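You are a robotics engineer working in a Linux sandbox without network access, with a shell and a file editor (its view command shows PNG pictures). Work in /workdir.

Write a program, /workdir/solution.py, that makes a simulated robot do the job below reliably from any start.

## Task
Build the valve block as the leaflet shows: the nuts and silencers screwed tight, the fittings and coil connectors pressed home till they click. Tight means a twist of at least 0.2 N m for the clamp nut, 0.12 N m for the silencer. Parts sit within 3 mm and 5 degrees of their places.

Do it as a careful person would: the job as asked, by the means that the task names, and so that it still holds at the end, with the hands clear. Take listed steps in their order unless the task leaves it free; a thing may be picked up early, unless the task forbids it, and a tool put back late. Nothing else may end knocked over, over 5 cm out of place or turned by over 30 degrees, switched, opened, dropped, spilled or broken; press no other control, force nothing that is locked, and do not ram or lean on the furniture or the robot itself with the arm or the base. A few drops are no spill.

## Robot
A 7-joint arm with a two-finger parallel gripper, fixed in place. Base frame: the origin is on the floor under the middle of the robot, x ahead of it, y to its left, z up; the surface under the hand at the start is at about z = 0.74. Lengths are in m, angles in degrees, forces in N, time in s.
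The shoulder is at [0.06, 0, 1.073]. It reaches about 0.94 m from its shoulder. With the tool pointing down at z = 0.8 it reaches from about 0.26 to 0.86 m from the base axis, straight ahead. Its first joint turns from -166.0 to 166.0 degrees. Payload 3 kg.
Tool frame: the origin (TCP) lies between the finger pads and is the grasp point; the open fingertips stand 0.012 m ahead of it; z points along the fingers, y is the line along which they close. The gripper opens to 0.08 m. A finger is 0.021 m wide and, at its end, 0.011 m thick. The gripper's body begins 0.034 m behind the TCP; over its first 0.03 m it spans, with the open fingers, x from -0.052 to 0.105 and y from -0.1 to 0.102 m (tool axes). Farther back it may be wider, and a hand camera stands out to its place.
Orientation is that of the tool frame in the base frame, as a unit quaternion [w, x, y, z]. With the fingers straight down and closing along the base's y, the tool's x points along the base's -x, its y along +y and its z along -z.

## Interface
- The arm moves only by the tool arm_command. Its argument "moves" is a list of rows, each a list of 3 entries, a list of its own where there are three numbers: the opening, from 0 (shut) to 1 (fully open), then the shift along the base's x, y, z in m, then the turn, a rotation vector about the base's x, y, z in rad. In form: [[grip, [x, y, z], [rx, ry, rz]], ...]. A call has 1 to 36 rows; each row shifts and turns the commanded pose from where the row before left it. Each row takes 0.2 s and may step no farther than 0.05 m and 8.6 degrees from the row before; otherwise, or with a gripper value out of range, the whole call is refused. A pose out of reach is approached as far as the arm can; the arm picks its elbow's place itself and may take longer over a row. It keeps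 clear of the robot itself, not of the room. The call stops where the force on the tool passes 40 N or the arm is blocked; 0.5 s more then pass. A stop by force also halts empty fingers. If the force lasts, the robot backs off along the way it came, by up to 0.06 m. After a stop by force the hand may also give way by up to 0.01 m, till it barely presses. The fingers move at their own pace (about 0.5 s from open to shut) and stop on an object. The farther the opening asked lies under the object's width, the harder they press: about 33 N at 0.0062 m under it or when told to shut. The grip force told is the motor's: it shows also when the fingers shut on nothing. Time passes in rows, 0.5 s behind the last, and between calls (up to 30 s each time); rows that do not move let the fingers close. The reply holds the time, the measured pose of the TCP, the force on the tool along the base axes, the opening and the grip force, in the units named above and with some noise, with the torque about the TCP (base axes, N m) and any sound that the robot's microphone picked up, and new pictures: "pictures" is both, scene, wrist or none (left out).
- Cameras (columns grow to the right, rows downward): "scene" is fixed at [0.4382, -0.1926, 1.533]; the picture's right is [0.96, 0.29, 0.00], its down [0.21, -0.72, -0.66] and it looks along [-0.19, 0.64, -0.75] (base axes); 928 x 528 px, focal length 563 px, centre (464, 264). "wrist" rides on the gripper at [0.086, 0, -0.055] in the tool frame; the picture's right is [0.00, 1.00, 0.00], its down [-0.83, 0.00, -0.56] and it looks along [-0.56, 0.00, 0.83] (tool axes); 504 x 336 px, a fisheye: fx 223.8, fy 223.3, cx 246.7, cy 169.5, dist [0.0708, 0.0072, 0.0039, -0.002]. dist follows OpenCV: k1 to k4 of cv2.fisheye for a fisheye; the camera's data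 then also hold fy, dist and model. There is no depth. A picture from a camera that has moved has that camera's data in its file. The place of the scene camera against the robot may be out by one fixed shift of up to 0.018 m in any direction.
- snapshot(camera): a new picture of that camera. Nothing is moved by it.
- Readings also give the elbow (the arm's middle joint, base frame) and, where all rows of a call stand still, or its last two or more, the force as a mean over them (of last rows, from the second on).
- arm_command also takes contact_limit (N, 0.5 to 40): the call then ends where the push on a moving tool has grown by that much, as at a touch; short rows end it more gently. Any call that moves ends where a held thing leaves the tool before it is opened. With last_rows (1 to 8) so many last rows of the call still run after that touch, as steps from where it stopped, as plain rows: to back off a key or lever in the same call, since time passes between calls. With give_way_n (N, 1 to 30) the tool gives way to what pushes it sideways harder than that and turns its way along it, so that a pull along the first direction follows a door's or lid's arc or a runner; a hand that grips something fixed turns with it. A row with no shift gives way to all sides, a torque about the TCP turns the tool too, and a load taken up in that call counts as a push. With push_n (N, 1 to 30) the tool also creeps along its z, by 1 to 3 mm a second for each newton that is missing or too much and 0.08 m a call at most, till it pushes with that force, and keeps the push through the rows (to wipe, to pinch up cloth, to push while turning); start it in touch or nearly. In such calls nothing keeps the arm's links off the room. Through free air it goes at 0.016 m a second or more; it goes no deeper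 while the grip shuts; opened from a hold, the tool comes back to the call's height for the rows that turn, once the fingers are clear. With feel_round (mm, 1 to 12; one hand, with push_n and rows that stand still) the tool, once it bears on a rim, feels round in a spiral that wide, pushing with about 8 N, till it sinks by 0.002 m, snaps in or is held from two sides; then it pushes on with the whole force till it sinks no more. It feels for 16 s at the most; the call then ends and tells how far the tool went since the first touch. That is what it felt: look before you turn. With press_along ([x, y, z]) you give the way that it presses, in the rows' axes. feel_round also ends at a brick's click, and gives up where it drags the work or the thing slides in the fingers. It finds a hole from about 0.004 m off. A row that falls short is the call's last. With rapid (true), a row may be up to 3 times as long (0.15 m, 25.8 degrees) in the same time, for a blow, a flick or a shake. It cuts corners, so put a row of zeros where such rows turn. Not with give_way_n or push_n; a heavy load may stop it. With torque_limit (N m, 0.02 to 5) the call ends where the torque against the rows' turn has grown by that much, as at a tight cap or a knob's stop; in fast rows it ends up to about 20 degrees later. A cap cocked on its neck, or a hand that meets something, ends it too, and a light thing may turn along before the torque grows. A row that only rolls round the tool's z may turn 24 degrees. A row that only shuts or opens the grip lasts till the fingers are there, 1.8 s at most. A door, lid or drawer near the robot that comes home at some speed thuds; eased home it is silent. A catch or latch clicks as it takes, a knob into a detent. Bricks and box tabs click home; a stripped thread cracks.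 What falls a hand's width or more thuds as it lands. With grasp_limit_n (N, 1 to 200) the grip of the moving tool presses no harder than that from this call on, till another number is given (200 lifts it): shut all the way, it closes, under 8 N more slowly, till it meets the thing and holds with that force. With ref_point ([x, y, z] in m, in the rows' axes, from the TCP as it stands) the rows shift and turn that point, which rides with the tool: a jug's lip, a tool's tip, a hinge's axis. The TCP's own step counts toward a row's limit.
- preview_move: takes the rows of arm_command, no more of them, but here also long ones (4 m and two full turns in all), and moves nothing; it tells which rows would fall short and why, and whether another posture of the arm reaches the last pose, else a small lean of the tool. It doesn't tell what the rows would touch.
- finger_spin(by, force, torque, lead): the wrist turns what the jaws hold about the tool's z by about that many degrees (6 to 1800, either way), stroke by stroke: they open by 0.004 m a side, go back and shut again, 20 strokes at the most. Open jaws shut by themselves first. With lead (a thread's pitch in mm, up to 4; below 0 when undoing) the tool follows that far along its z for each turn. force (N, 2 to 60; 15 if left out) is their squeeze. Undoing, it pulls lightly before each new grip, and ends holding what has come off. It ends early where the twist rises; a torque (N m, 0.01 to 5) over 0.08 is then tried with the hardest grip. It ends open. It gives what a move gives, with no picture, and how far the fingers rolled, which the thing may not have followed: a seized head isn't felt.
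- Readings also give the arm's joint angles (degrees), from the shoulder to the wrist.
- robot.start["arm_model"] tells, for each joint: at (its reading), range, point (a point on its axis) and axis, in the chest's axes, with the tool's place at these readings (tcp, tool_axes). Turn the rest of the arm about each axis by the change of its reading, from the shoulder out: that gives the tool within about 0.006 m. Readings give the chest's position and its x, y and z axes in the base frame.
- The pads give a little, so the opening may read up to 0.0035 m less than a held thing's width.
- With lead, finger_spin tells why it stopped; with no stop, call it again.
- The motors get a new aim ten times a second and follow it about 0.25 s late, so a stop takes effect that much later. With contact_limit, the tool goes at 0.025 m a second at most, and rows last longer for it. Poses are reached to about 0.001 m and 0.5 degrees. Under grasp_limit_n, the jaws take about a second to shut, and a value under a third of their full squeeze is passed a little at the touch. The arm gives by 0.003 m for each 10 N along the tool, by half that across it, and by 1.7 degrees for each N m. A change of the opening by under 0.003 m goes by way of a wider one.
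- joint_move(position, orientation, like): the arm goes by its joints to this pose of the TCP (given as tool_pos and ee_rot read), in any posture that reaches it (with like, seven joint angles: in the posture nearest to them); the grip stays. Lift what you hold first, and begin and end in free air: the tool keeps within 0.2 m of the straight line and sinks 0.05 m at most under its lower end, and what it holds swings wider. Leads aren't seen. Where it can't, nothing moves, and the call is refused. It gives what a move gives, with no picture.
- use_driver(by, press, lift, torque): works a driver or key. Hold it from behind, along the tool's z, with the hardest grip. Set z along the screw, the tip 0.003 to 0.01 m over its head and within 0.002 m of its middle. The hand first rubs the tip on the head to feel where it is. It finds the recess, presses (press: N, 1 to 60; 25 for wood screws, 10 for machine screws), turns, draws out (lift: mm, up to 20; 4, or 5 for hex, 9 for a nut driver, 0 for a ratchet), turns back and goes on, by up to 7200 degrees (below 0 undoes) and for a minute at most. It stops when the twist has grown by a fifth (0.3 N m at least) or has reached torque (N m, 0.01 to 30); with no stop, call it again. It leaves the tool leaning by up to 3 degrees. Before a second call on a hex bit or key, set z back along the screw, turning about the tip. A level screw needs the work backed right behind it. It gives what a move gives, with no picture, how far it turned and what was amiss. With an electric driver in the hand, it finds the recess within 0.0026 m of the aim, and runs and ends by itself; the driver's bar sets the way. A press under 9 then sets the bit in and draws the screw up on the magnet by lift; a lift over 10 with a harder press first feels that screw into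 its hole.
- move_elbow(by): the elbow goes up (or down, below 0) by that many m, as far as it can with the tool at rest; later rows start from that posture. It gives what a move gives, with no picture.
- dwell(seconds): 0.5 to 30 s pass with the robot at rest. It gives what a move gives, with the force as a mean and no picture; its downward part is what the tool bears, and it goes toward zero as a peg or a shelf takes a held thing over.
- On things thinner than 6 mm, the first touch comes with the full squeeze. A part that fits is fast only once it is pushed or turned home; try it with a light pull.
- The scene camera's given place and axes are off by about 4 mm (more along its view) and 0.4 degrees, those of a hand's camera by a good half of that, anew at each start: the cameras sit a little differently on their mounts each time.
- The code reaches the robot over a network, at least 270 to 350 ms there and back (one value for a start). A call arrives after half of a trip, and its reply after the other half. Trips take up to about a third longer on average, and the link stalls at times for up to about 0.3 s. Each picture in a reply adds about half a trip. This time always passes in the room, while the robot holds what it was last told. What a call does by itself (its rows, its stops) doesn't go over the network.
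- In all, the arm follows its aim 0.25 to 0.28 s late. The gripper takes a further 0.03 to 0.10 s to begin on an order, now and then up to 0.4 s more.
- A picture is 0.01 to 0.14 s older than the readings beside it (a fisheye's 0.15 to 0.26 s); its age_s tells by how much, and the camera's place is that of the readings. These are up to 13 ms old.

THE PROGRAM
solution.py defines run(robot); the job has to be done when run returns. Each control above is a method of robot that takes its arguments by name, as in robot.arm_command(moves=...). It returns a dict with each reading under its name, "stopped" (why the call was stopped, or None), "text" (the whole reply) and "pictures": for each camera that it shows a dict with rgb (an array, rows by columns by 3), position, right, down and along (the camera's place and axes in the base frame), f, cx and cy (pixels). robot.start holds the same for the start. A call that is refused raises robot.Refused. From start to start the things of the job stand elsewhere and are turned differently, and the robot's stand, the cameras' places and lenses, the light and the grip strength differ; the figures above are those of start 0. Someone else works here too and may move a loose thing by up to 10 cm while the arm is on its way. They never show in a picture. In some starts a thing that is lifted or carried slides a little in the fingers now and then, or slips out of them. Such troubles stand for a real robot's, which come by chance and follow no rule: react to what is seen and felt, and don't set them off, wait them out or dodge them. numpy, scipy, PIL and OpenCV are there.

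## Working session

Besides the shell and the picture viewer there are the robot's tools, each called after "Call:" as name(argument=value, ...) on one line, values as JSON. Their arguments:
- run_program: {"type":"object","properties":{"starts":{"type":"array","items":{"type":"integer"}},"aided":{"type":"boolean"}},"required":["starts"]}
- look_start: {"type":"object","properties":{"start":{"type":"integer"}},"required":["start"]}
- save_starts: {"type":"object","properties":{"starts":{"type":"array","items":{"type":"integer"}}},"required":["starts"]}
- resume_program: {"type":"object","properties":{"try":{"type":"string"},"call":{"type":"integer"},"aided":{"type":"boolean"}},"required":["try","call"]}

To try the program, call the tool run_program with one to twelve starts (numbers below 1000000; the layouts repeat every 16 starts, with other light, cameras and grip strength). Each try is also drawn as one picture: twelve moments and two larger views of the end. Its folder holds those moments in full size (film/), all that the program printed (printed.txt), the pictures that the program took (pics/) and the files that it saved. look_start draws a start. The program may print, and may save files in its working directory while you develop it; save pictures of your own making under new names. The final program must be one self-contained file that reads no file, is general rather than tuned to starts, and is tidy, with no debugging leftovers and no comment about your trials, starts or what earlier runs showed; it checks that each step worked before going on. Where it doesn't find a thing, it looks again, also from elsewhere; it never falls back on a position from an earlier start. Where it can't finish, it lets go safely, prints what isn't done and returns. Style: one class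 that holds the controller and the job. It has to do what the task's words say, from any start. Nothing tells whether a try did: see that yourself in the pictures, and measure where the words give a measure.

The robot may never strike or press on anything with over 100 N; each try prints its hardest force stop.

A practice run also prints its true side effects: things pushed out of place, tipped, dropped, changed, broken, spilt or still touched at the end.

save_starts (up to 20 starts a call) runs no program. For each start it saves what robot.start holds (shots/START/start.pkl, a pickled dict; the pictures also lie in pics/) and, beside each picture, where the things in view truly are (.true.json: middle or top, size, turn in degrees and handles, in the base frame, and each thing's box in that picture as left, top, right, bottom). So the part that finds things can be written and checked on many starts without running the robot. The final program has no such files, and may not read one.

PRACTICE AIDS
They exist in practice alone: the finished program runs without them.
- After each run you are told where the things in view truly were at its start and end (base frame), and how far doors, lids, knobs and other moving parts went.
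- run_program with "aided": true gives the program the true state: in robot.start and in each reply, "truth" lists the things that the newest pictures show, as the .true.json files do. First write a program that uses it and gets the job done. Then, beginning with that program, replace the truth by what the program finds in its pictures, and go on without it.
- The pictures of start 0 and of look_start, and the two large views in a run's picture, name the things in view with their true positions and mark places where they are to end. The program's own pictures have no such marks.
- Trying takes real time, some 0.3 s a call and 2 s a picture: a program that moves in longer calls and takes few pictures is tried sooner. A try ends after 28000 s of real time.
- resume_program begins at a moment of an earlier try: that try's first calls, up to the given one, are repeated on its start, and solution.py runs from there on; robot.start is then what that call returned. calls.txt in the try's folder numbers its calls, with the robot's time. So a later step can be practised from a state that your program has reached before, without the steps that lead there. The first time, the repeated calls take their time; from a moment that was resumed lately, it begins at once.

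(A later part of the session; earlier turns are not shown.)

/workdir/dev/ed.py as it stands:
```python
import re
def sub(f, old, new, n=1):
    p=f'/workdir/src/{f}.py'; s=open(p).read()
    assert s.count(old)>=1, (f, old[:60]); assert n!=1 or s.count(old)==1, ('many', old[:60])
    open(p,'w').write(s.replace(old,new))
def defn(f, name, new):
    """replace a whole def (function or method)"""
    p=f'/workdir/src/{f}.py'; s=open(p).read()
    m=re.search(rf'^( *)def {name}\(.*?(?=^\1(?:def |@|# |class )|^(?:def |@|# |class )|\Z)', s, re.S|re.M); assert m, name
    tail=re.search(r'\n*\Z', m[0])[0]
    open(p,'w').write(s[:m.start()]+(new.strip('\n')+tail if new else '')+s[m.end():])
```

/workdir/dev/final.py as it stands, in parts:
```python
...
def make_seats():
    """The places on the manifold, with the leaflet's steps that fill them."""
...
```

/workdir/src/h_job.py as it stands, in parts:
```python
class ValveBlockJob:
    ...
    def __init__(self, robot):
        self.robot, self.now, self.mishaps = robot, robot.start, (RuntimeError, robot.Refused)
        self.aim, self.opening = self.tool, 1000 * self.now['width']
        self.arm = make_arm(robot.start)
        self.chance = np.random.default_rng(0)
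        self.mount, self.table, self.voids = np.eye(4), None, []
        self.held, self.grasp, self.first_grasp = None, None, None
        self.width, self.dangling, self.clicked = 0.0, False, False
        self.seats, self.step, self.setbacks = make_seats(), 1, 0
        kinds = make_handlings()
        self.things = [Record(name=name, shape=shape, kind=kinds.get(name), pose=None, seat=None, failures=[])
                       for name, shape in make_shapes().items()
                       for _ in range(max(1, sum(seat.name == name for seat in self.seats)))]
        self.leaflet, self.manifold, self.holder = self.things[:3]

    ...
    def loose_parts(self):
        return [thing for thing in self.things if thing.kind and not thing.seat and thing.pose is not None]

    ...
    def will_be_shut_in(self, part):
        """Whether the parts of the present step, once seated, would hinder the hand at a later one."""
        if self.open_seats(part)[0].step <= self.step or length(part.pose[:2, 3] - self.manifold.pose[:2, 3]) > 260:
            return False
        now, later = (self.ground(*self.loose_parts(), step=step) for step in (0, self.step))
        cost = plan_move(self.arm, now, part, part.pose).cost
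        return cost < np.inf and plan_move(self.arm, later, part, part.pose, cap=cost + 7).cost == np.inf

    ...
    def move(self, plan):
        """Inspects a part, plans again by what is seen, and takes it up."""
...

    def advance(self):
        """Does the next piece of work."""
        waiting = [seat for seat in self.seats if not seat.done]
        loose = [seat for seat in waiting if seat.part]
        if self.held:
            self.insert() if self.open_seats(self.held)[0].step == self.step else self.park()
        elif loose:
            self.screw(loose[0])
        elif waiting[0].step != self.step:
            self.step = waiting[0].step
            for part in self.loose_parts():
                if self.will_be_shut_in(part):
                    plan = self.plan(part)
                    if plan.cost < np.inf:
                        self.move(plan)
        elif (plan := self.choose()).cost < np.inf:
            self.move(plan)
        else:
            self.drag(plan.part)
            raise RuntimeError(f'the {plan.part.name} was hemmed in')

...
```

```bash
cd /workdir/dev; mkdir -p bak/src_041; cp ../src/* bak/src_041/; cat > e4.py <<'E'
from ed import *
sub('h_job', '''            self.step = waiting[0].step
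            for part in self.loose_parts():
                if self.will_be_shut_in(part):
                    plan = self.plan(part)
                    if plan.cost < np.inf:
                        self.move(plan)
''', '''            self.step, self.tries_to_clear = waiting[0].step, 3
        elif self.tries_to_clear:
            self.clear_round_manifold()
''')
sub('h_job', '''    def advance(self):''', '''    def clear_round_manifold(self):
        """Moves aside the later parts that the present step would shut in."""
        self.tries_to_clear -= 1
        for part in self.loose_parts():
            if self.will_be_shut_in(part) and (plan := self.plan(part)).cost < np.inf:
                self.move(plan)
        self.tries_to_clear = 0

    def advance(self):''')
sub('h_job', "self.seats, self.step, self.setbacks = make_seats(), 1, 0", "self.seats, self.step, self.setbacks, self.tries_to_clear = make_seats(), 1, 0, 0")
E
python3 e4.py; cd ..; cat src/a_geometry.py src/b_models.py
```

```text
"""Builds the valve block: silencers, fittings, valves, clamp bar, nuts, coil connectors.

Lengths are in mm and angles in degrees. Poses are 4 x 4 matrices in the base frame, lowered
so that the table top is z = 0. Things are modelled as sets of convex solids; the same models
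serve to find them in the pictures and to keep the hand clear of them.
"""
from functools import lru_cache
from itertools import product
from types import SimpleNamespace as Record

import cv2
import numpy as np
from scipy.spatial import ConvexHull
from scipy.spatial.transform import Rotation

TABLE_HEIGHT = 740.0
OVERHANG = 27.0  # how far the arm may stand out over a table edge that has a wall behind it
GIVE = 0.3  # how far the arm yields to a newton along the tool
X, Y, Z = np.eye(3)
inv = np.linalg.inv


# Poses

def motion(steps):
    """Poses from rows of a shift and a rotation vector."""
    steps = np.asarray(steps, float)
    poses = np.tile(np.eye(4), steps.shape[:-1] + (1, 1))
    turns = Rotation.from_rotvec(steps[..., 3:].reshape(-1, 3), degrees=True).as_matrix()
    poses[..., :3, :3] = turns.reshape(steps.shape[:-1] + (3, 3))
    poses[..., :3, 3] = steps[..., :3]
    return poses


def shift(x=0.0, y=0.0, z=0.0):
    return motion(np.stack(np.broadcast_arrays(x, y, z, 0, 0, 0), -1))


def turn(axis, degrees):
    return motion(np.multiply.outer(degrees, np.r_[0, 0, 0, axis]))


def apply(poses, points):
    """Points moved by a pose, or by each of several poses."""
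    moved = points @ np.swapaxes(poses[..., :3, :3], -1, -2)
    return moved + (poses[..., None, :3, 3] if np.ndim(points) > 1 else poses[..., :3, 3])


def stepped(pose, way, swing):
    """A pose shifted, and turned about its own origin, in base axes."""
    return shift(*pose[:3, 3] + way) @ motion(np.r_[0, 0, 0, swing]) @ shift(*-pose[:3, 3]) @ pose


def spin(start, goal):
    """Rotation vector from one orientation to another, in base axes."""
    change = goal[..., :3, :3] @ np.swapaxes(start[..., :3, :3], -1, -2)
    return Rotation.from_matrix(change).as_rotvec(degrees=True)


def length(vectors):
    return np.linalg.norm(vectors, axis=-1)


def unit(vectors):
    return vectors / (length(vectors)[..., None] + 1e-9)


def down(x, y, z, yaw, tilt=0.0):
    """Tool pose with the fingers down; the camera is behind the yaw, and rises with the tilt."""
    return shift(x, y, z) @ turn(Z, yaw) @ turn(Y, 180 + np.asarray(tilt))


# Solids and shapes

def solid(colour, corners):
    """Convex solid with its bounding planes, triangles, and edges with the faces that meet there."""
    corners = np.array(corners, float)
    hull = ConvexHull(corners)
    face, side = np.nonzero(hull.neighbors > np.arange(len(hull.simplices))[:, None])
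    meeting = hull.equations[np.c_[face, hull.neighbors[face, side]], :3]
    ends = corners[hull.simplices[face[:, None], (side[:, None] + [1, 2]) % 3]]
    bent = (meeting[:, 0] * meeting[:, 1]).sum(1) < 0.9999
    return Record(colour=colour, corners=corners, edges=ends[bent], meeting=meeting[bent],
                  planes=np.unique(hull.equations.round(5), axis=0).astype(np.float32),
                  triangles=corners[hull.simplices], normals=hull.equations[:, :3])


def box(colour, width, depth, low, high, x=0.0, y=0.0):
    spans = (x - width / 2, x + width / 2), (y - depth / 2, y + depth / 2), (low, high)
    return solid(colour, list(product(*spans)))


def rod(colour, radius, low, high, x=0.0, y=0.0, sides=16, top=None):
    angles = np.arange(sides) * 2 * np.pi / sides
    ring = np.c_[np.cos(angles), np.sin(angles), np.zeros(sides)]
    return solid(colour, np.r_[ring * radius + [x, y, low], ring * (top or radius) + [x, y, high]])


def entry(body, eye, rays):
    """How far from the eye each ray enters a solid; infinite where it misses."""
    slope = np.tensordot(body.planes[:, :3], rays, (1, -1)) + np.float32(1e-12)
    eye = np.reshape(eye, (1,) * (rays.ndim - eye.ndim) + eye.shape)
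    reach = -np.moveaxis(eye @ body.planes[:, :3].T + body.planes[:, 3], -1, 0) / slope
    near, far = (reach * (slope < 0)).max(0), (reach + np.float32(1e20) * (slope < 0)).min(0)
    return np.where((0 < near) & (near < far), near, np.inf)


def in_sight(solids, points, eye):
    """Which points no solid hides from the eye."""
    rays = (points - eye).astype(np.float32)
    distance = length(rays)
    rays, eye = rays / distance[..., None], eye.astype(np.float32)
    return np.all([entry(body, eye, rays) > distance - 0.4 for body in solids], 0)


def edge_points(solids, step):
    """Points along the edges, with their directions, adjoining faces and shares of length."""
    edges = np.concatenate([body.edges for body in solids])
    ways = edges[:, 1] - edges[:, 0]
    counts = np.ceil(length(ways) / step).astype(int)
    index = np.repeat(np.arange(len(edges)), counts)
    along = np.concatenate([(np.arange(count) + 0.5) / count for count in counts])
    return Record(points=edges[index, 0] + along[:, None] * ways[index], ways=unit(ways)[index],
                  meeting=np.concatenate([body.meeting for body in solids])[index],
                  size=(length(ways) / counts)[index])


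def edges_in_sight(solids, edges, eye):
    """Which edge points show: sharp edges in front, and the outline of round faces."""
    facing = ((eye - edges.points)[..., None, :] * edges.meeting).sum(-1) > 0
    smooth = (edges.meeting[:, 0] * edges.meeting[:, 1]).sum(1) > 0.8
    shown = np.where(smooth, facing[..., 0] != facing[..., 1], facing.any(-1))
    return shown & in_sight(solids, edges.points, eye)


def face_points(solids, count):
    """Points strewn over the faces. Small solids tell the most, so they get more than their share."""
    chance = np.random.default_rng(0)
    areas = [length(np.cross(*(body.triangles[:, 1:] - body.triangles[:, :1]).swapaxes(0, 1))) / 2
             for body in solids]
    shares = np.array([area.sum() for area in areas])
    shares = shares * (shares.max() / shares).clip(max=8) ** 0.5
    columns = []
    for body, area, share in zip(solids, areas, shares):
        number = int(np.ceil(count * share / shares.sum()))
        picked = np.searchsorted(area.cumsum(), (np.arange(number) + 0.5) / number * area.sum())
        points = np.einsum('nk,nkd->nd', chance.dirichlet([1, 1, 1], number), body.triangles[picked])
        columns.append((points, body.normals[picked], np.full(number, share / number),
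                        np.full(number, SHADE[body.colour])))
    points, normals, size, colour = map(np.concatenate, zip(*columns))
    return Record(points=points, normals=normals, size=size, colour=colour)


# Colours as seen against the table's: log red over green, log blue over green, log brightness.
# Each is a list of clusters, given by their middle and their spread.
PALE_BLUE = (0.0, 0.01, 0.0), (0.024, 0.06, 0.5)
ALUMINIUM = (0.14, -0.08, 0.15), (0.05, 0.09, 0.45)
COLOURS = {
    'table': [PALE_BLUE],
    'wall': [((-0.6, 0.9, -0.9), (0.4, 0.3, 0.6))],
    'red': [((1.0, -0.08, -0.78), (0.28, 0.13, 0.4))],
    'green': [((-0.6, -0.44, -0.85), (0.2, 0.15, 0.4))],
    'blue': [((-0.37, 0.38, -0.76), (0.13, 0.11, 0.35))],
    'cyan': [((-0.4, 0.22, -0.1), (0.14, 0.07, 0.3))],
    'orange': [((0.55, -0.8, -0.3), (0.1, 0.26, 0.45))],
    'brass': [((0.31, -0.63, -0.4), (0.09, 0.22, 0.6))],
    'bronze': [((0.29, -0.28, -0.24), (0.06, 0.1, 0.4))],
    'wood': [((0.31, -0.37, -0.3), (0.06, 0.1, 0.55))],
    'black': [((0.07, -0.02, -1.1), (0.1, 0.09, 0.3))],
    'dark': [((0.11, -0.05, -0.7), (0.05, 0.07, 0.4))],
    'grey': [((0.11, -0.07, -0.2), (0.045, 0.06, 0.35))],
    'light': [ALUMINIUM],
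    'mirror': [PALE_BLUE, ALUMINIUM, ((0.06, 0.25, -0.2), (0.06, 0.18, 0.35))],
    'unknown': [],
}
SHADE = {name: index for index, name in enumerate(COLOURS)}

BLOCK_TOP = 31.2
STATIONS = {'blue valve': -54, 'green valve': -18, 'blanking block': 18, 'red valve': 54}
SILENCER_PORTS = (-121.3, -29.4), (121.3, -29.4)
FITTING_PORTS = (-54, -34), (-18, -34), (54, -34)
STUDS = (-96, 10), (96, 10)
HOLDER_TOP = 17
HOLDER_HOLES = (-26, -48), (-26, 0), (-26, 48), (26, -30), (26, 30)


def manifold_solids():
    top = BLOCK_TOP
    solids = [box('light', 276, 100, 7.3, top), box('dark', 296, 114, 0, 7.3),
              rod('brass', 6.1, top, top + 0.6, 18, -34, sides=6)]
    solids += [rod('grey', 5, top, top + 0.05, *port) for port in SILENCER_PORTS + FITTING_PORTS]
    for x in STATIONS.values():
        solids += [rod('black', 6.1, top, top + 0.05, x, 2), rod('brass', 4.6, top, top + 7.8, x, 2, top=2.8),
                   rod('black', 4.7, top, top + 0.05, x, 30), rod('brass', 3.2, top, top + 6.2, x, 30, top=2.5)]
    for stud in STUDS:
        solids += [rod('light', 6.4, top, 57.7, *stud, sides=6), rod('light', 2.9, 57.7, 80.2, *stud)]
    return solids


def block_solids(colour):
    return [box(colour, 22, 56, 0, 26.2), rod('black', 5, -0.1, 0, y=-14), rod('black', 3.6, -0.1, 0, y=14)]


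def valve_solids(colour):
    return block_solids(colour) + [
        box('black', 20.8, 20.9, 26.2, 39.7, y=17.3), box('light', 10, 10, 39.7, 45.8, y=17.1),
        rod('brass', 2.6, 26.2, 26.3, y=-22, sides=12)]


@lru_cache
def hand_solids(opening):
    """In the tool's frame: the fingers, the body as it is seen and as it touches things, the camera, the wrist."""
    def taper(*levels):
        return solid('unknown', [(x * half, y, z) for half, inner, outer, z in levels
                                 for x in (-1, 1) for y in (inner, outer)])

    def level(side, half, inner, outer, z):
        return half, side * (opening / 2 + inner), side * (opening / 2 + outer), z

    fingers = [taper(*(level(side, *sizes) for sizes in levels)) for side in (-1, 1) for levels in (
        [(10.5, 0, 11.5, 12), (10.5, 0, 12, -4)],
        [(12, 1, 23.5, -4), (15.5, 8, 27, -33)])]
    bulges = [rod('unknown', 35, -33, -53, -2, y, 12, top=51).corners for y in (-55, 58)]
    body = np.concatenate([*bulges, *(corners - 97 * Z for corners in bulges),
                           taper((32, -99, 101, -33), (32, -104, 104, -150)).corners])
    camera = [(x, y, z) for x, z in ((73, -61), (95, -48), (108, -64), (108, -90), (40, -110), (40, -85))
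              for y in (-13, 13)]
    return fingers + [taper((21, -102, 102, -33), (31, -104, 104, -60), (31, -104, 104, -108)),
                      solid('unknown', body), solid('unknown', camera), rod('unknown', 48, -220, -108, sides=8)]


def sight_lines(count):
    """Directions spread evenly over a sphere."""
    height, angle = 1 - (2 * np.arange(count) + 1) / count, np.arange(count) * np.pi * (3 - 5 ** 0.5)
    return np.c_[np.sqrt(1 - height ** 2)[:, None] * np.c_[np.cos(angle), np.sin(angle)], height]


SIGHTS = sight_lines(200)


def probe(shape, eyes, count):
    """For each eye: points on the faces and edges that it sees, the faces' colours, and the worth of both."""
    faces, edges, eyes = shape.faces, shape.edges, eyes[:, None]
    facing = (unit(eyes - faces.points) * faces.normals).sum(-1).clip(0)
    areas = facing * faces.size * in_sight(shape.solids, faces.points, eyes)
    lengths = edges_in_sight(shape.solids, edges, eyes) * edges.size * (3 + shape.radius / 20)
    lots = (np.arange(count) + 0.5) / count
    spots, lines = (np.array([np.searchsorted(row, lots * row[-1]) for row in weights.cumsum(1)])
                    for weights in (areas, lengths))
    points = np.concatenate([faces.points[spots], edges.points[lines], (edges.points + edges.ways)[lines]], 1)
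    return np.float32(points.swapaxes(1, 2)), faces.colour[spots], np.c_[areas.sum(1), lengths.sum(1)]


def make_shape(solids, key, rests=(), step=2.0, doubt=0.42, stress=1, is_round=False, slopes=False):
    """A thing's model.

    It has a key colour, which may be stressed, ways to rest besides upright, and a rating that is too poor.
    """
    corners = np.concatenate([body.corners for body in solids])
    middle, half = (corners.min(0) + corners.max(0)) / 2, np.ptp(corners, axis=0) / 2
    rests = np.array([np.eye(4)] + [turn(*rest) for rest in rests]) @ shift(*-middle)
    rests[:, 2, 3] -= apply(rests, corners)[..., 2].min(1)
    shape = Record(solids=solids, corners=corners, middle=middle, radius=length(half), rests=rests,
                   marks=middle + np.outer([1, -1], Z * length(half) if is_round else half),
                   faces=face_points(solids, 600), edges=edge_points(solids, step),
                   key=SHADE[key], doubt=doubt, is_round=is_round, slopes=slopes)
    shape.faces.size[shape.faces.colour == shape.key] *= stress
    eyes = np.split(middle + SIGHTS * (150 + shape.radius), 20)
    shape.probes = [np.concatenate(column) for column in zip(*(probe(shape, some, 40) for some in eyes))]
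    return shape


def make_shapes():
    """All things on the table, in the order in which they are looked for."""
    block_rests = (Y, 90), (Y, -90), (X, 90), (X, -90)
    round_rests = (Y, 90), (Y, 180)
    sheet = solid('light', list(product((-210, 210), (-2, 2), (0, 328))) @ turn(X, 36)[:3, :3])
    bar = [box('dark', 215.7, 15.9, 0, 9.7)] + [rod('black', 3.5, -0.1, 9.8, x) for x, _ in STUDS]
    rest = [box('wood', 9.5, 44, 0, 12, -70), box('wood', 9.5, 44, 0, 12, 70), box('wood', 130, 11.5, 0, 4)]
    holder = [box('dark', 92, 136, 0, HOLDER_TOP)]
    holder += [rod('black', 5.3, HOLDER_TOP, HOLDER_TOP + 0.05, *hole) for hole in HOLDER_HOLES]
    silencer = [rod('brass', 3.5, 0, 9), rod('black', 12.2, 9, 24.3), rod('bronze', 10.1, 24.3, 46.5, top=8.1)]
    nut = [rod('orange', 13.5, 0, 16, top=12.9), rod('brass', 5.2, 16, 16.1), rod('black', 3.3, -0.1, 16.2)]
    connector = [box('grey', 21.5, 21.5, 0, 21.4), rod('orange', 5.7, 21.4, 26), box('black', 12, 12, -0.1, 0)]
    fitting = [rod('mirror', 3.6, 0, 10.5), rod('mirror', 6.8, 10.5, 26.5), rod('light', 6.8, 26.5, 29.3, top=5.5),
               rod('cyan', 7, 29.3, 31.9), rod('blue', 2.9, 31.9, 32)]
    return {
        'leaflet': make_shape([sheet], 'light', step=5),
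        'manifold': make_shape(manifold_solids(), 'light', step=4, doubt=0.55),
        'holder': make_shape(holder, 'dark', step=4, doubt=0.6),
        'clamp bar': make_shape(bar, 'dark', [(X, 90)], doubt=0.6, slopes=True),
        'rest': make_shape(rest, 'wood', doubt=0.35),
        **{f'{colour} valve': make_shape(valve_solids(colour), colour, [*block_rests, (X, 157)])
           for colour in ('red', 'green', 'blue')},
        'nut': make_shape(nut, 'orange', round_rests, is_round=True),
        'silencer': make_shape(silencer, 'bronze', [*round_rests, (Y, 100)], is_round=True),
        'connector': make_shape(connector, 'grey', round_rests),
        'fitting': make_shape(fitting, 'cyan', round_rests, doubt=0.29, stress=5, is_round=True),
        'blanking block': make_shape(block_solids('mirror'), 'mirror', [*block_rests, (Y, 180)]),
    }
```

```bash
cd /workdir; ls; ls src dev | head -80; cat dev/build.sh; wc -l src/*
```

```text
dev
m.py
pics
runs
shots
solution.py
src
start0
dev:
ab.sh
bak
base.py
build.sh
calib.pkl
cam.py
cases0.pkl
cases1.pkl
cases2.pkl
cases3.pkl
core.py
data.py
e1.py
e2.py
e3.py
e4.py
e5.py
ed.py
final.py
fit0.py
folded.py
layouts.pkl
layouts.py
lib.py
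old_final.py
old_solution.py
p1.py
p2.py
p3.py
probe1.py
probe2.py
probe3.py
probe4.py
probe5.py
probe6.py
probe_ref.py
probe_start.py
probe_wall.py
px.npy
q1.py
q2.py
q3.py
q4.py
q5.py
q6.py
q7.py
r1.py
r2.py
r3.py
r4.py
r5.py
r6.py
refs.py
s1.py
s2.py
sheet.py
short.sh
sj.py
t1.py
t10.py
t2.py
t3.py
t4.py
t5.py
t6.py
t7.py
t8.py
t9.py
tail.py
u1.py
u2.py
u3.py
u4.py
u5.py
v1.py
v2.py
v3.py
v4.py
v5.py
cd /workdir; cat src/[a-h]_*.py > dev/final.py
if [ "$1" = final ]; then cp dev/final.py solution.py; else cat dev/final.py dev/tail.py $1 > solution.py; fi
  151 src/a_geometry.py
  149 src/b_models.py
   40 src/c_vision0.py
   88 src/d_vision1.py
  216 src/e_vision2.py
  230 src/f_arm.py
  181 src/g_plan.py
  766 src/h_job.py
 1821 total
```

```bash
cd /workdir; diff -r dev/bak/src_041 src
```

```text
diff -r dev/bak/src_041/h_job.py src/h_job.py
14c14
<         self.seats, self.step, self.setbacks = make_seats(), 1, 0
---
>         self.seats, self.step, self.setbacks, self.tries_to_clear = make_seats(), 1, 0, 0
685a686,693
>     def clear_round_manifold(self):
>         """Moves aside the later parts that the present step would shut in."""
>         self.tries_to_clear -= 1
>         for part in self.loose_parts():
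>             if self.will_be_shut_in(part) and (plan := self.plan(part)).cost < np.inf:
>                 self.move(plan)
>         self.tries_to_clear = 0
> 
695,700c703,705
<             self.step = waiting[0].step
<             for part in self.loose_parts():
<                 if self.will_be_shut_in(part):
<                     plan = self.plan(part)
<                     if plan.cost < np.inf:
<                         self.move(plan)
---
>             self.step, self.tries_to_clear = waiting[0].step, 3
>         elif self.tries_to_clear:
>             self.clear_round_manifold()
```

```bash
cd /workdir; sh dev/build.sh final; python -m py_compile solution.py && echo ok; awk 'length>120' solution.py | wc -l; sed -n 620,766p src/h_job.py
```

```text
ok
0

    def stroke(self, thread, span, twists):
        """One turn of the hand: briskly while the part runs freely, in steps once it has seated."""
        rolled = 0
        for _ in range(4):
            if not twists and rolled + STEP < span:
                rolled += self.roll(span - rolled, pace=16, push_n=3, torque_limit=0.6 * thread.needed + 0.02)
            rolled += self.tighten(thread, span - rolled, twists)
        return rolled

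    def unscrew(self, seat, start, span):
        """Turns a part back to the start of its thread."""
        for _ in range(int(seat.turned // span) + 2):
            self.grip(self.width + RELEASE_GAP)
            self.roll(span, start[:3, 3] - self.aim[:3, 3])
            self.grip(0)
            self.roll(-span, pace=16)
        seat.turned = 0.0

    def screw(self, seat):
        """Turns a part stroke by stroke till it is tight."""
        part, thread, self.width = seat.part, seat.part.kind.thread, seat.part.kind.widths[0]
        self.go(self.screwing_arc(seat, self.width)[0], 30, self.width + 12)
        view = self.look()
        self.refit_manifold(view)
        self.check_seated([seat], [view])
        start, span = self.screwing_arc(seat, self.width)
        self.creep(start)
        twists, backed_off = [], False
        for _ in range(int(1.5 * thread.run / span) + 8):
            self.grip(0)
            if not -4.5 < 1000 * self.now['width'] - self.width < 2:
                self.let_go()
                raise RuntimeError(f'the fingers did not close squarely on the {seat.name}')
            rolled = self.stroke(thread, span, twists)
            seat.turned += rolled
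            if is_tight(thread, twists) and (backed_off or seat.turned > 0.5 * thread.run):
                seat.done, seat.twist = True, max(twists)
                return self.let_go()
            self.grip(self.width + RELEASE_GAP)
            self.roll(-rolled, start[:3, 3] - self.aim[:3, 3])
            if is_tight(thread, twists):
                self.unscrew(seat, start, span)
                twists, backed_off = [], True
        self.grip(0)
        if self.holds_fast():
            self.let_go()
        else:
            self.vacate(seat)
            self.take(part, inv(shift(z=part.kind.rest) @ part.pose) @ self.tool)
        raise RuntimeError(f'the {seat.name} does not come tight')

    # The job

    def move(self, plan):
        """Inspects a part, plans again by what is seen, and takes it up."""
        part, tool = plan.part, plan.start @ plan.approach
        part.failures.append(tool)
        self.inspect(part, tool, plan.opening)
        part.failures.pop()
        plan = self.plan(part)
        if plan.cost < np.inf:
            self.pick(plan)
        if self.held:
            self.insert() if plan.seats else self.park()

    def clear_round_manifold(self):
        """Moves aside the later parts that the present step would shut in."""
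        self.tries_to_clear -= 1
        for part in self.loose_parts():
            if self.will_be_shut_in(part) and (plan := self.plan(part)).cost < np.inf:
                self.move(plan)
        self.tries_to_clear = 0

    def advance(self):
        """Does the next piece of work."""
        waiting = [seat for seat in self.seats if not seat.done]
        loose = [seat for seat in waiting if seat.part]
        if self.held:
            self.insert() if self.open_seats(self.held)[0].step == self.step else self.park()
        elif loose:
            self.screw(loose[0])
        elif waiting[0].step != self.step:
            self.step, self.tries_to_clear = waiting[0].step, 3
        elif self.tries_to_clear:
            self.clear_round_manifold()
        elif (plan := self.choose()).cost < np.inf:
            self.move(plan)
        else:
            self.drag(plan.part)
            raise RuntimeError(f'the {plan.part.name} was hemmed in')

    def reorient(self):
        """Looks the table over, from scratch as long as the work has not begun."""
        if self.step == 1:
            self.come_over_table()
            self.get_bearings()
            return
        self.glide(shift(z=20) @ self.aim, 30)
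        self.glide(raised(self.aim, TRAVEL_HEIGHT))
        self.glide(shift(*20 * unit((self.hub - self.aim[:3, 3])[:2])) @ self.aim)
        if self.held and self.dangling:
            self.park()
        self.survey(self.overview(0.3))

    def build(self):
        """Works till all is done, or till many moves and mishaps in a row have brought no headway."""
        most_done, patience, lost = 0, PATIENCE, True
        while most_done < len(self.seats) and patience > 0:
            try:
                if lost:
                    self.reorient()
                lost, patience = False, patience - 1
                self.advance()
            except self.mishaps as mishap:
                print(f'Setback: {mishap}.')
                lost, patience, self.setbacks = True, patience - 3, self.setbacks + 1
            done = sum(seat.done for seat in self.seats)
            if done > most_done:
                most_done, patience = done, PATIENCE

    def put_down(self):
        """Sets the held part down at an open place or, failing that, right below."""
        try:
            self.park()
        except RuntimeError:
            if self.held:
                self.glide(shift(z=-self.aim[2, 3]) @ self.aim, 25, contact_limit=3)
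                self.let_go()

    def finish(self):
        """Builds the block, leaves the hand empty and clear, and tells what is not done."""
        self.build()
        try:
            if self.held:
                self.put_down()
            self.glide(raised(self.aim, 180))
        except self.mishaps as mishap:
            print(f'While drawing back: {mishap}.')
        faults = [f'{seat.name} not fitted' for seat in self.seats if not seat.done]
        faults += [f'{seat.name} not tight' for seat in self.seats
                   if seat.done and seat.twist and seat.twist < seat.part.kind.thread.needed]
        print('Not done: ' + ', '.join(faults) + '.' if faults else 'The valve block is built.')


def run(robot):
    ValveBlockJob(robot).finish()
```

```bash
cd /workdir; cat src/c_vision0.py src/d_vision1.py src/e_vision2.py
```

```text
# Cameras

def project(view, points):
    """Pixels, as column + 1j * row, of points given in the camera's frame."""
    right, below, ahead = np.moveaxis(points, -1, 0)
    if view.lens is None:
        scale = 1 / np.maximum(ahead, 1)
    else:
        radius = np.sqrt(right * right + below * below) + 1e-6
        angle = np.minimum(np.arctan2(radius, ahead), 1.6)
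        scale = angle * np.polyval(view.lens, angle * angle) / radius
    return right * scale * view.focal[0] + view.centre[0] + 1j * (below * scale * view.focal[1] + view.centre[1])


@lru_cache
def pixel_rays(size, focal, centre, lens):
    """Direction of every pixel in the camera's frame."""
    flat = (np.stack(np.indices(size)[::-1], -1) - centre) / focal
    radius = length(flat) + 1e-9
    angle = np.arctan(radius) if lens is None else radius
    for _ in range(0 if lens is None else 8):
        angle = radius / np.polyval(lens, angle ** 2)
    return np.dstack([flat * (np.sin(angle) / radius)[..., None], np.cos(angle)]).astype(np.float32)


def make_view(picture, mount=np.eye(4)):
    """A picture with its camera, whose given place is corrected by the mount."""
    axes = np.transpose([picture['right'], picture['down'], picture['along']])
    given = shift(*np.multiply(picture['position'], 1000) - TABLE_HEIGHT * Z)
    given[:3, :3] = Rotation.from_matrix(axes).as_matrix()
    lens = (*picture['dist'][::-1], 1.0) if 'dist' in picture else None
    focal, centre = (picture['f'], picture.get('fy', picture['f'])), (picture['cx'] - 0.5, picture['cy'] - 0.5)
    image = cv2.GaussianBlur(picture['rgb'].astype(np.float32), (0, 0), 0.6)
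    rays = pixel_rays(image.shape[:2], focal, centre, lens)
    rim = cv2.dilate(np.uint8((picture['rgb'].max(2) < 3) & (rays[..., 2] < 0.6)), np.ones((9, 9))) > 0
    rim[:3] = rim[-3:] = rim[:, :3] = rim[:, -3:] = True
    return Record(image=image, given=given, pose=given @ mount, rays=rays, rim=rim, masks=[],
                  lens=lens and np.float32(lens), focal=focal, centre=centre)


def pixel_index(view, pixels):
    """Flat index of the nearest pixels; outside the picture, that of its rim."""
    height, width = view.image.shape[:2]
    rows, columns = (pixels.imag + 0.5).astype(np.int32), (pixels.real + 0.5).astype(np.int32)
    return rows.clip(0, height - 1) * width + columns.clip(0, width - 1)


def paint(view, solids, pose):
    """Adds solids to what the view is expected to show."""
    local = inv(view.pose) @ pose
    eye, axes = inv(local)[:3, 3].astype(np.float32), local[:3, :3].astype(np.float32)
    for body in solids:
        along = np.linspace(body.edges[:, 0], body.edges[:, 1], 7).reshape(-1, 3)
        points = apply(local, along)
        if points[:, 2].max() > 0:
            pixels = project(view, points)
            window = tuple(slice(max(int(line.min()) - 3, 0), max(int(line.max()) + 4, 0))
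                           for line in (pixels.imag, pixels.real))
            depth = entry(body, eye, view.rays[window] @ axes)
            nearer = depth < view.depth[window]
            view.depth[window][nearer] = depth[nearer]
            view.expected[window][nearer] = SHADE[body.colour]


def expect(view, scenery):
    """Works out the depth and colour of each pixel from the view's masks and some pairs of solids and pose."""
    view.depth = np.where(view.rim, 0, 1e4).astype(np.float32)
    view.expected = np.full(view.rim.shape, SHADE['unknown'], np.uint8)
    for solids, pose in view.masks + scenery:
        paint(view, solids, pose)


# Finding things

def find_edges(view, pixels, normals, span):
    """Offset along each normal to the clearest edge nearby, and how clear that is."""
    offsets = np.arange(-span - 1, span + 1.01, 0.25)
    path = pixels[:, None] + offsets * normals[:, None]
    profile = cv2.remap(view.image, np.float32(path.real), np.float32(path.imag), cv2.INTER_CUBIC)
    slope, offsets = length(profile[:, 4:] - profile[:, :-4]), offsets[3:-3]
    before, here, after = slope[:, :-2], slope[:, 1:-1], slope[:, 2:]
    peaks = np.sqrt(here) * (here >= before) * (here > after) * np.exp(-0.5 * (offsets / span) ** 2)
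    best = np.arange(len(pixels)), peaks.argmax(1)
    fine = 0.125 * (before - after)[best] / np.minimum((before + after - 2 * here)[best], -1e-6)
    return offsets[best[1]] + fine.clip(-0.25, 0.25), (here[best] / 12).clip(0, 1) * (peaks[best] > 1)


def align(shape, pose, views, spread, axes=np.eye(4), spans=(3, 2, 1.5, 1.5), mount=(1e-3,) * 6):
    """Fits a shape's edges to those in the views.

    The spread tells how far the pose may shift and turn along the given axes, the mount the same
    for the camera on the hand. Returns the pose, the camera's correction and the share that fits.
    """
    pivot = axes.copy()
    pivot[:3, 3] = apply(pose, shape.middle)
    stiffness = np.diag((0.7 / np.maximum(np.r_[spread, mount], 1e-3)) ** 2)
    state, share = np.zeros(12), 0.0
    for span in spans:
        states = state + np.r_[np.zeros((1, 12)), 0.02 * np.eye(12)]
        poses = pivot @ motion(states[:, :6]) @ inv(pivot) @ pose
        slopes, misses, weights = [np.zeros((0, 12))], [[]], [[]]
        for view in views:
            local = inv(view.pose @ motion(states[:, 6:])) @ poses
            points = apply(local[0], shape.edges.points)
            shown = length(points) < view.depth.ravel()[pixel_index(view, project(view, points))] - 0.5
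            shown &= edges_in_sight(shape.solids, shape.edges, inv(local[0])[:3, 3])
            if shown.any():
                pixels = project(view, apply(local, shape.edges.points[shown]))
                ahead = project(view, apply(local[0], (shape.edges.points + shape.edges.ways)[shown]))
                normals = 1j * np.exp(1j * np.angle(ahead - pixels[0]))
                offsets, clearness = find_edges(view, pixels[0], normals, span)
                slopes.append(((pixels[1:] - pixels[0]) / normals).real.T / 0.02)
                misses.append(offsets)
                weights.append([clearness * shape.edges.size[shown], shape.edges.size[shown]])
        if len(slopes) == 1:
            break
        slopes, misses = np.concatenate(slopes), np.concatenate(misses)
        weights, sizes = np.concatenate(weights[1:], 1)
        step = np.zeros(12)
        for _ in range(8):
            trust = weights / (1 + ((misses - slopes @ step) / (0.25 * span)) ** 2) / 2
            step = np.linalg.solve(slopes.T @ (slopes * trust[:, None]) + stiffness,
                                   slopes.T @ (trust * misses) - stiffness @ state)
        state = state + step
        share = weights[abs(misses - slopes @ step) < 0.6].sum() / sizes.sum()
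    return pivot @ motion(state[:6]) @ inv(pivot) @ pose, motion(state[6:]), share


def tones(image):
    logs = np.log(image)
    return np.stack([logs[..., 0] - logs[..., 1], logs[..., 2] - logs[..., 1], logs.mean(-1)], -1)


def pale_blue(view):
    """Pixels that are pale blue beside the greys of the room."""
    red, blue, bright = np.moveaxis(tones(cv2.GaussianBlur(view.image, (0, 0), 1.5) + 10), -1, 0)
    pale = (blue - red < 0.7) & (bright > np.percentile(bright, 90) - 1.1)
    return (pale & (abs(red - np.percentile(red[pale], 75) + 0.17) < 0.08)
            & (abs(blue - np.percentile(blue[pale], 25) - 0.2) < 0.13))


def table_plane(view):
    """Where each pixel's ray meets the height of the table top; far away for rays that do not."""
    rays, eye = view.rays @ view.pose[:3, :3].T, view.pose[:3, 3]
    return (eye - rays * (eye[2] / np.minimum(rays[..., 2:], -0.01)))[..., :2]


def find_table(views, masks, shoulder):
    """The table top and the walls at it, given its pixels. Its frame stands on the edge nearest the robot."""
    flats, points = [table_plane(view) for view in views], []
    for flat, mask in zip(flats, masks):
        mask = cv2.morphologyEx(np.uint8(mask & (length(flat) < 1500)), cv2.MORPH_OPEN, np.ones((5, 5)))
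        count, labels, patches, _ = cv2.connectedComponentsWithStats(cv2.dilate(mask, np.ones((15, 15))))
        if count > 1:
            points.append(flat[(labels == 1 + patches[1:, cv2.CC_STAT_AREA].argmax()) & (mask > 0)])
    if not points:
        raise RuntimeError('the table is not in sight')
    points = np.concatenate(points)
    middle, _, angle = cv2.minAreaRect(np.float32(points))
    frame = max(turn(Z, angle + np.arange(0, 360, 90)), key=lambda axes: axes[:2, 1] @ (middle - shoulder[:2]))
    low, high = np.percentile(points @ frame[:2, :2], (0.02, 99.98), axis=0)
    pose, (width, depth) = frame @ shift((low[0] + high[0]) / 2, low[1]), high - low

    red, blue, _ = np.concatenate([tones(view.image + 10).reshape(-1, 3) for view in views]).T
    across, along = ((np.concatenate(flats).reshape(-1, 2) - pose[:2, 3]) @ pose[:2, :2]).T
    walls = [box('unknown', width + 400, 200, 0, 900, y=depth + OVERHANG + 100)]
    for side in -1, 1:
        strip = (abs(side * across - width / 2 - 100) < 70) & (abs(along - depth / 2) < depth / 2)
        if (blue - red > 0.8)[strip].sum() > 0.15 * strip.sum():
            walls.append(box('unknown', 200, 3 * depth, 0, 900, side * (width / 2 + OVERHANG + 100)))
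    return Record(pose=pose, width=width, depth=depth, walls=walls,
                  solids=[box('table', width, depth, -20, -3, y=depth / 2)])


def read_colours(view, table):
    """Rates each pixel for each colour, given pixels most of which show the table."""
    pixels = view.image[table if table.sum() > 500 else ~view.rim]
    redness = tones(pixels + 10)[:, 0]
    reference = np.median(pixels[abs(redness - np.percentile(redness, 30)) < 0.04], 0)
    relative = view.image / reference + 0.08
    seen = tones(relative).reshape(-1, 3).T.copy()
    view.fit = np.zeros((len(COLOURS), seen.shape[1]), np.float16)
    for index, clusters in enumerate(COLOURS.values()):
        for middle, spread in np.float32(clusters):
            distance = (((seen - middle[:, None]) / spread[:, None]) ** 2).sum(0)
            view.fit[index] = np.maximum(view.fit[index], 1 / (1 + (distance / 5) ** 2))
    surroundings = tones(cv2.medianBlur(np.uint8(view.image), 45) / reference + 0.08).reshape(-1, 3).T
    distance = (((seen - surroundings) / [[0.08], [0.1], [0.4]]) ** 2).sum(0)
    view.fit[SHADE['unknown']] = 0.7 / (1 + (distance / 5) ** 2)
    across, along = (cv2.Sobel(np.log(relative), -1, *order, scale=1 / 8) for order in ((1, 0), (0, 1)))
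    xx, yy, xy = (cv2.GaussianBlur((one * other).sum(-1), (0, 0), 0.7).ravel()
                  for one, other in ((across, across), (along, along), (across, along)))
    view.grain = ((yy - xx - 2j * xy) / (xx + yy + 0.03 ** 2)).astype(np.complex64)


def score(shape, poses, views, fine=True):
    """Rates poses by colours and edges: how much they explain, what share of the most, and that most."""
    total, possible = np.zeros((2, len(poses)))
    for view in views:
        local = (inv(view.pose) @ poses).astype(np.float32)
        middle = apply(local, shape.middle)
        rows = np.flatnonzero(middle[:, 2] + shape.radius > 0.4 * length(middle))
        if not len(rows):
            continue
        local, middle = local[rows, :3], middle[rows]
        towards = -(middle[:, None] @ local[..., :3])[:, 0]
        sight = (towards @ SIGHTS.T).argmax(1)
        points, colours, worth = (probe(shape, shape.middle + towards, 300) if fine
                                  else (column[sight] for column in shape.probes))
        points, count = local[..., :3] @ points + local[..., 3:], colours.shape[1]
        pixels = project(view, points.swapaxes(1, 2)).reshape(-1, 3, count)
        index = pixel_index(view, pixels[:, :2])
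        distance = np.sqrt((points[..., :2 * count] ** 2).sum(1)).reshape(-1, 2, count)
        weights = (distance < view.depth.take(index) - 0.5) / count
        weights *= (worth * (200 / length(middle)).clip(max=1.5)[:, None])[..., None]
        spots, ways = index[:, 0], pixels[:, 2] - pixels[:, 1]
        gains = view.fit[colours, spots] - view.fit[view.expected.take(spots), spots]
        agreement = (view.grain.take(index[:, 1]) * ways.conj() / (ways + 1e-6)).real
        total[rows] += (weights[:, 0] * gains + weights[:, 1] * agreement).sum(1)
        possible[rows] += weights.sum((1, 2))
    quality = total / (possible + 100)
    return Record(merit=total * abs(quality), quality=quality, seen=possible / shape.probes[2].sum(1).mean())


def guesses(shape, views, table, count, chance):
    """Resting poses that put the shape's key colour on pixels which show it and are not yet explained."""
    keyed = shape.faces.points[shape.faces.colour == shape.key]
    air = box('unknown', table.width, table.depth, 0, 45, y=table.depth / 2)
    found = [np.zeros((0, 4, 4))]
    for view in views:
        gain = view.fit[shape.key] - np.take_along_axis(view.fit, view.expected.reshape(1, -1), 0)[0]
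        pixels, eye = np.flatnonzero(gain > 0.4), view.pose[:3, 3]
        rays = view.rays.reshape(-1, 3)[pixels] @ view.pose[:3, :3].T
        floors = (eye[2] + rays[:, 2] * view.depth.ravel()[pixels]).clip(0)
        over_table = entry(air, apply(inv(table.pose), eye), rays @ table.pose[:3, :3]) < np.inf
        usable = np.flatnonzero(over_table & (rays[:, 2] < -0.3) & (floors < BLOCK_TOP + 1))
        if len(usable):
            number = count // len(views)
            picked = chance.choice(usable, number)
            poses = turn(Z, chance.uniform(0, 360, number)) @ chance.choice(shape.rests, number)
            poses[:, 2, 3] += floors[picked] * (chance.random(number) < 0.5)
            points = (poses @ shift(*chance.choice(keyed, number).T))[:, :3, 3]
            poses[:, :3, 3] += eye + rays[picked] * ((points[:, 2] - eye[2]) / rays[picked, 2])[:, None] - points
            found.append(poses)
    return np.concatenate(found)


def level_axes(poses):
    """Level frames headed along the first axis of each pose that lies flat."""
    flat = np.where(abs(poses[..., 2:3, 0]) < 0.7, poses[..., :2, 0], poses[..., :2, 2])
    return turn(Z, np.degrees(np.arctan2(flat[..., 1], flat[..., 0])))


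def evolve(shape, poses, views, spread, chance, axes=None, rounds=5, keep=3, brood=30):
    """Improves poses by random steps that shrink; returns the best distinct ones, best first."""
    merits = score(shape, poses, views, fine=False).merit
    for age in range(rounds + 1):
        order = np.argsort(-merits)
        marks = apply(poses[order], shape.marks)
        alive, free = [], np.ones(len(order), bool)
        while free.any() and len(alive) < max(keep * 0.75 ** age, min(keep, 5)):
            alive.append(free.argmax())
            free &= length(marks - marks[alive[-1]]).max(1) > min(0.6 * shape.radius, 15) * 0.85 ** age
        poses, merits = poses[order[alive]], merits[order[alive]]
        if age < rounds:
            parents = np.repeat(poses, brood, 0)
            pivots = level_axes(parents) if axes is None else np.tile(axes, (len(parents), 1, 1))
            pivots[:, :3, 3] = apply(parents, shape.middle)
            steps = chance.laplace(size=(len(parents), 6)) * (chance.random((len(parents), 6)) < 0.65)
            young = pivots @ motion(steps * spread * 0.72 ** age) @ inv(pivots) @ parents
            poses = np.concatenate([poses, young])
            merits = np.concatenate([merits, score(shape, young, views, fine=False).merit])
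    return poses


def slides(shape, reach):
    """Spread for a thing that lies flat; the clamp bar may also slope along its length."""
    swing = np.degrees(reach / shape.radius)
    return np.array([2 * reach, reach, reach, 0, swing, swing] if shape.slopes else [reach, reach, 0, 0, 0, swing])


def settle(shape, poses, views, spread, chance, axes=None, **effort):
    """The best pose near the given ones, fitted to the edges, with its rating."""
    poses = evolve(shape, poses, views, spread, chance, axes, **effort)[:2]
    spans = (2, 1.5) if shape.radius < 60 else (6, 3, 2, 1.5)
    poses = np.array([align(shape, pose, views, spread, level_axes(pose) if axes is None else axes, spans)[0]
                      for pose in poses])
    rating = score(shape, poses, views)
    best = rating.merit.argmax()
    return Record(pose=poses[best], **{name: values[best] for name, values in vars(rating).items()})


def untwisted(shape, pose, like):
    """A round thing's pose, turned about its own axis to agree with another."""
    change = inv(like) @ pose
    twist = np.degrees(np.arctan2(change[1, 0] - change[0, 1], change[0, 0] + change[1, 1]))
    return pose @ turn(Z, -twist) if shape.is_round else pose


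def stands(pose):
    """Whether a part is upright on the table."""
    return pose[2, 2] > 0.9999 and abs(pose[2, 3]) < 0.5


def identify(shape, near, views, chance):
    """Decides how a thing lies at a place: in one of its resting poses, or else propped up on something."""
    middle, floor = apply(near, shape.middle), max(apply(near, shape.corners)[:, 2].min(), 0)
    headings = shift(middle[0], middle[1]) @ level_axes(near) @ turn(Z, np.arange(0, 360, 180 if shape.slopes else 30))
    spread = slides(shape, 3 + shape.radius / 50)
    found = [settle(shape, shift(z=height) @ headings @ rest, views, spread, chance, keep=5)
             for rest in shape.rests for height in ({0, floor} if floor > 3 else {0})]
    found[0].merit *= 1.04
    best = max(found, key=lambda match: match.merit)
    if len(shape.rests) > 1:
        spread = np.r_[2, 2, 3, np.degrees([3 / shape.radius] * 3)]
        propped = settle(shape, np.array([match.pose for match in found]), views, spread, chance, brood=60)
        if propped.merit > 1.12 * best.merit and apply(propped.pose, shape.corners)[:, 2].min() > -2.5:
            return propped
    return best


def clear_of(scenery, shape, poses):
    """Those of the poses that do not put the shape's middle in or against a known thing."""
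    for solids, pose in scenery:
        middles = apply(inv(pose), apply(poses, shape.middle))
        gaps = [(middles @ body.planes[:, :3].T + body.planes[:, 3]).max(1) for body in solids]
        poses = poses[np.min(gaps, 0) > 3.5]
    return poses


def search(shape, views, table, scenery, chance):
    """The likeliest places of a thing among what the views show and the scenery does not explain."""
    poses, matches = clear_of(scenery, shape, guesses(shape, views, table, 2500, chance)), []
    if len(poses):
        poses = evolve(shape, poses, views, slides(shape, 1.5 + shape.radius / 12), chance, None, 7, 50, 10)
    while len(poses := clear_of(scenery, shape, poses)) and len(matches) < 3:
        best = poses[score(shape, poses, views).merit.argmax()]
        matches.append(identify(shape, best, views, chance))
        if matches[-1].quality > shape.doubt + 0.1:
            break
        scenery = scenery + [(shape.solids, best)]
    return matches
```

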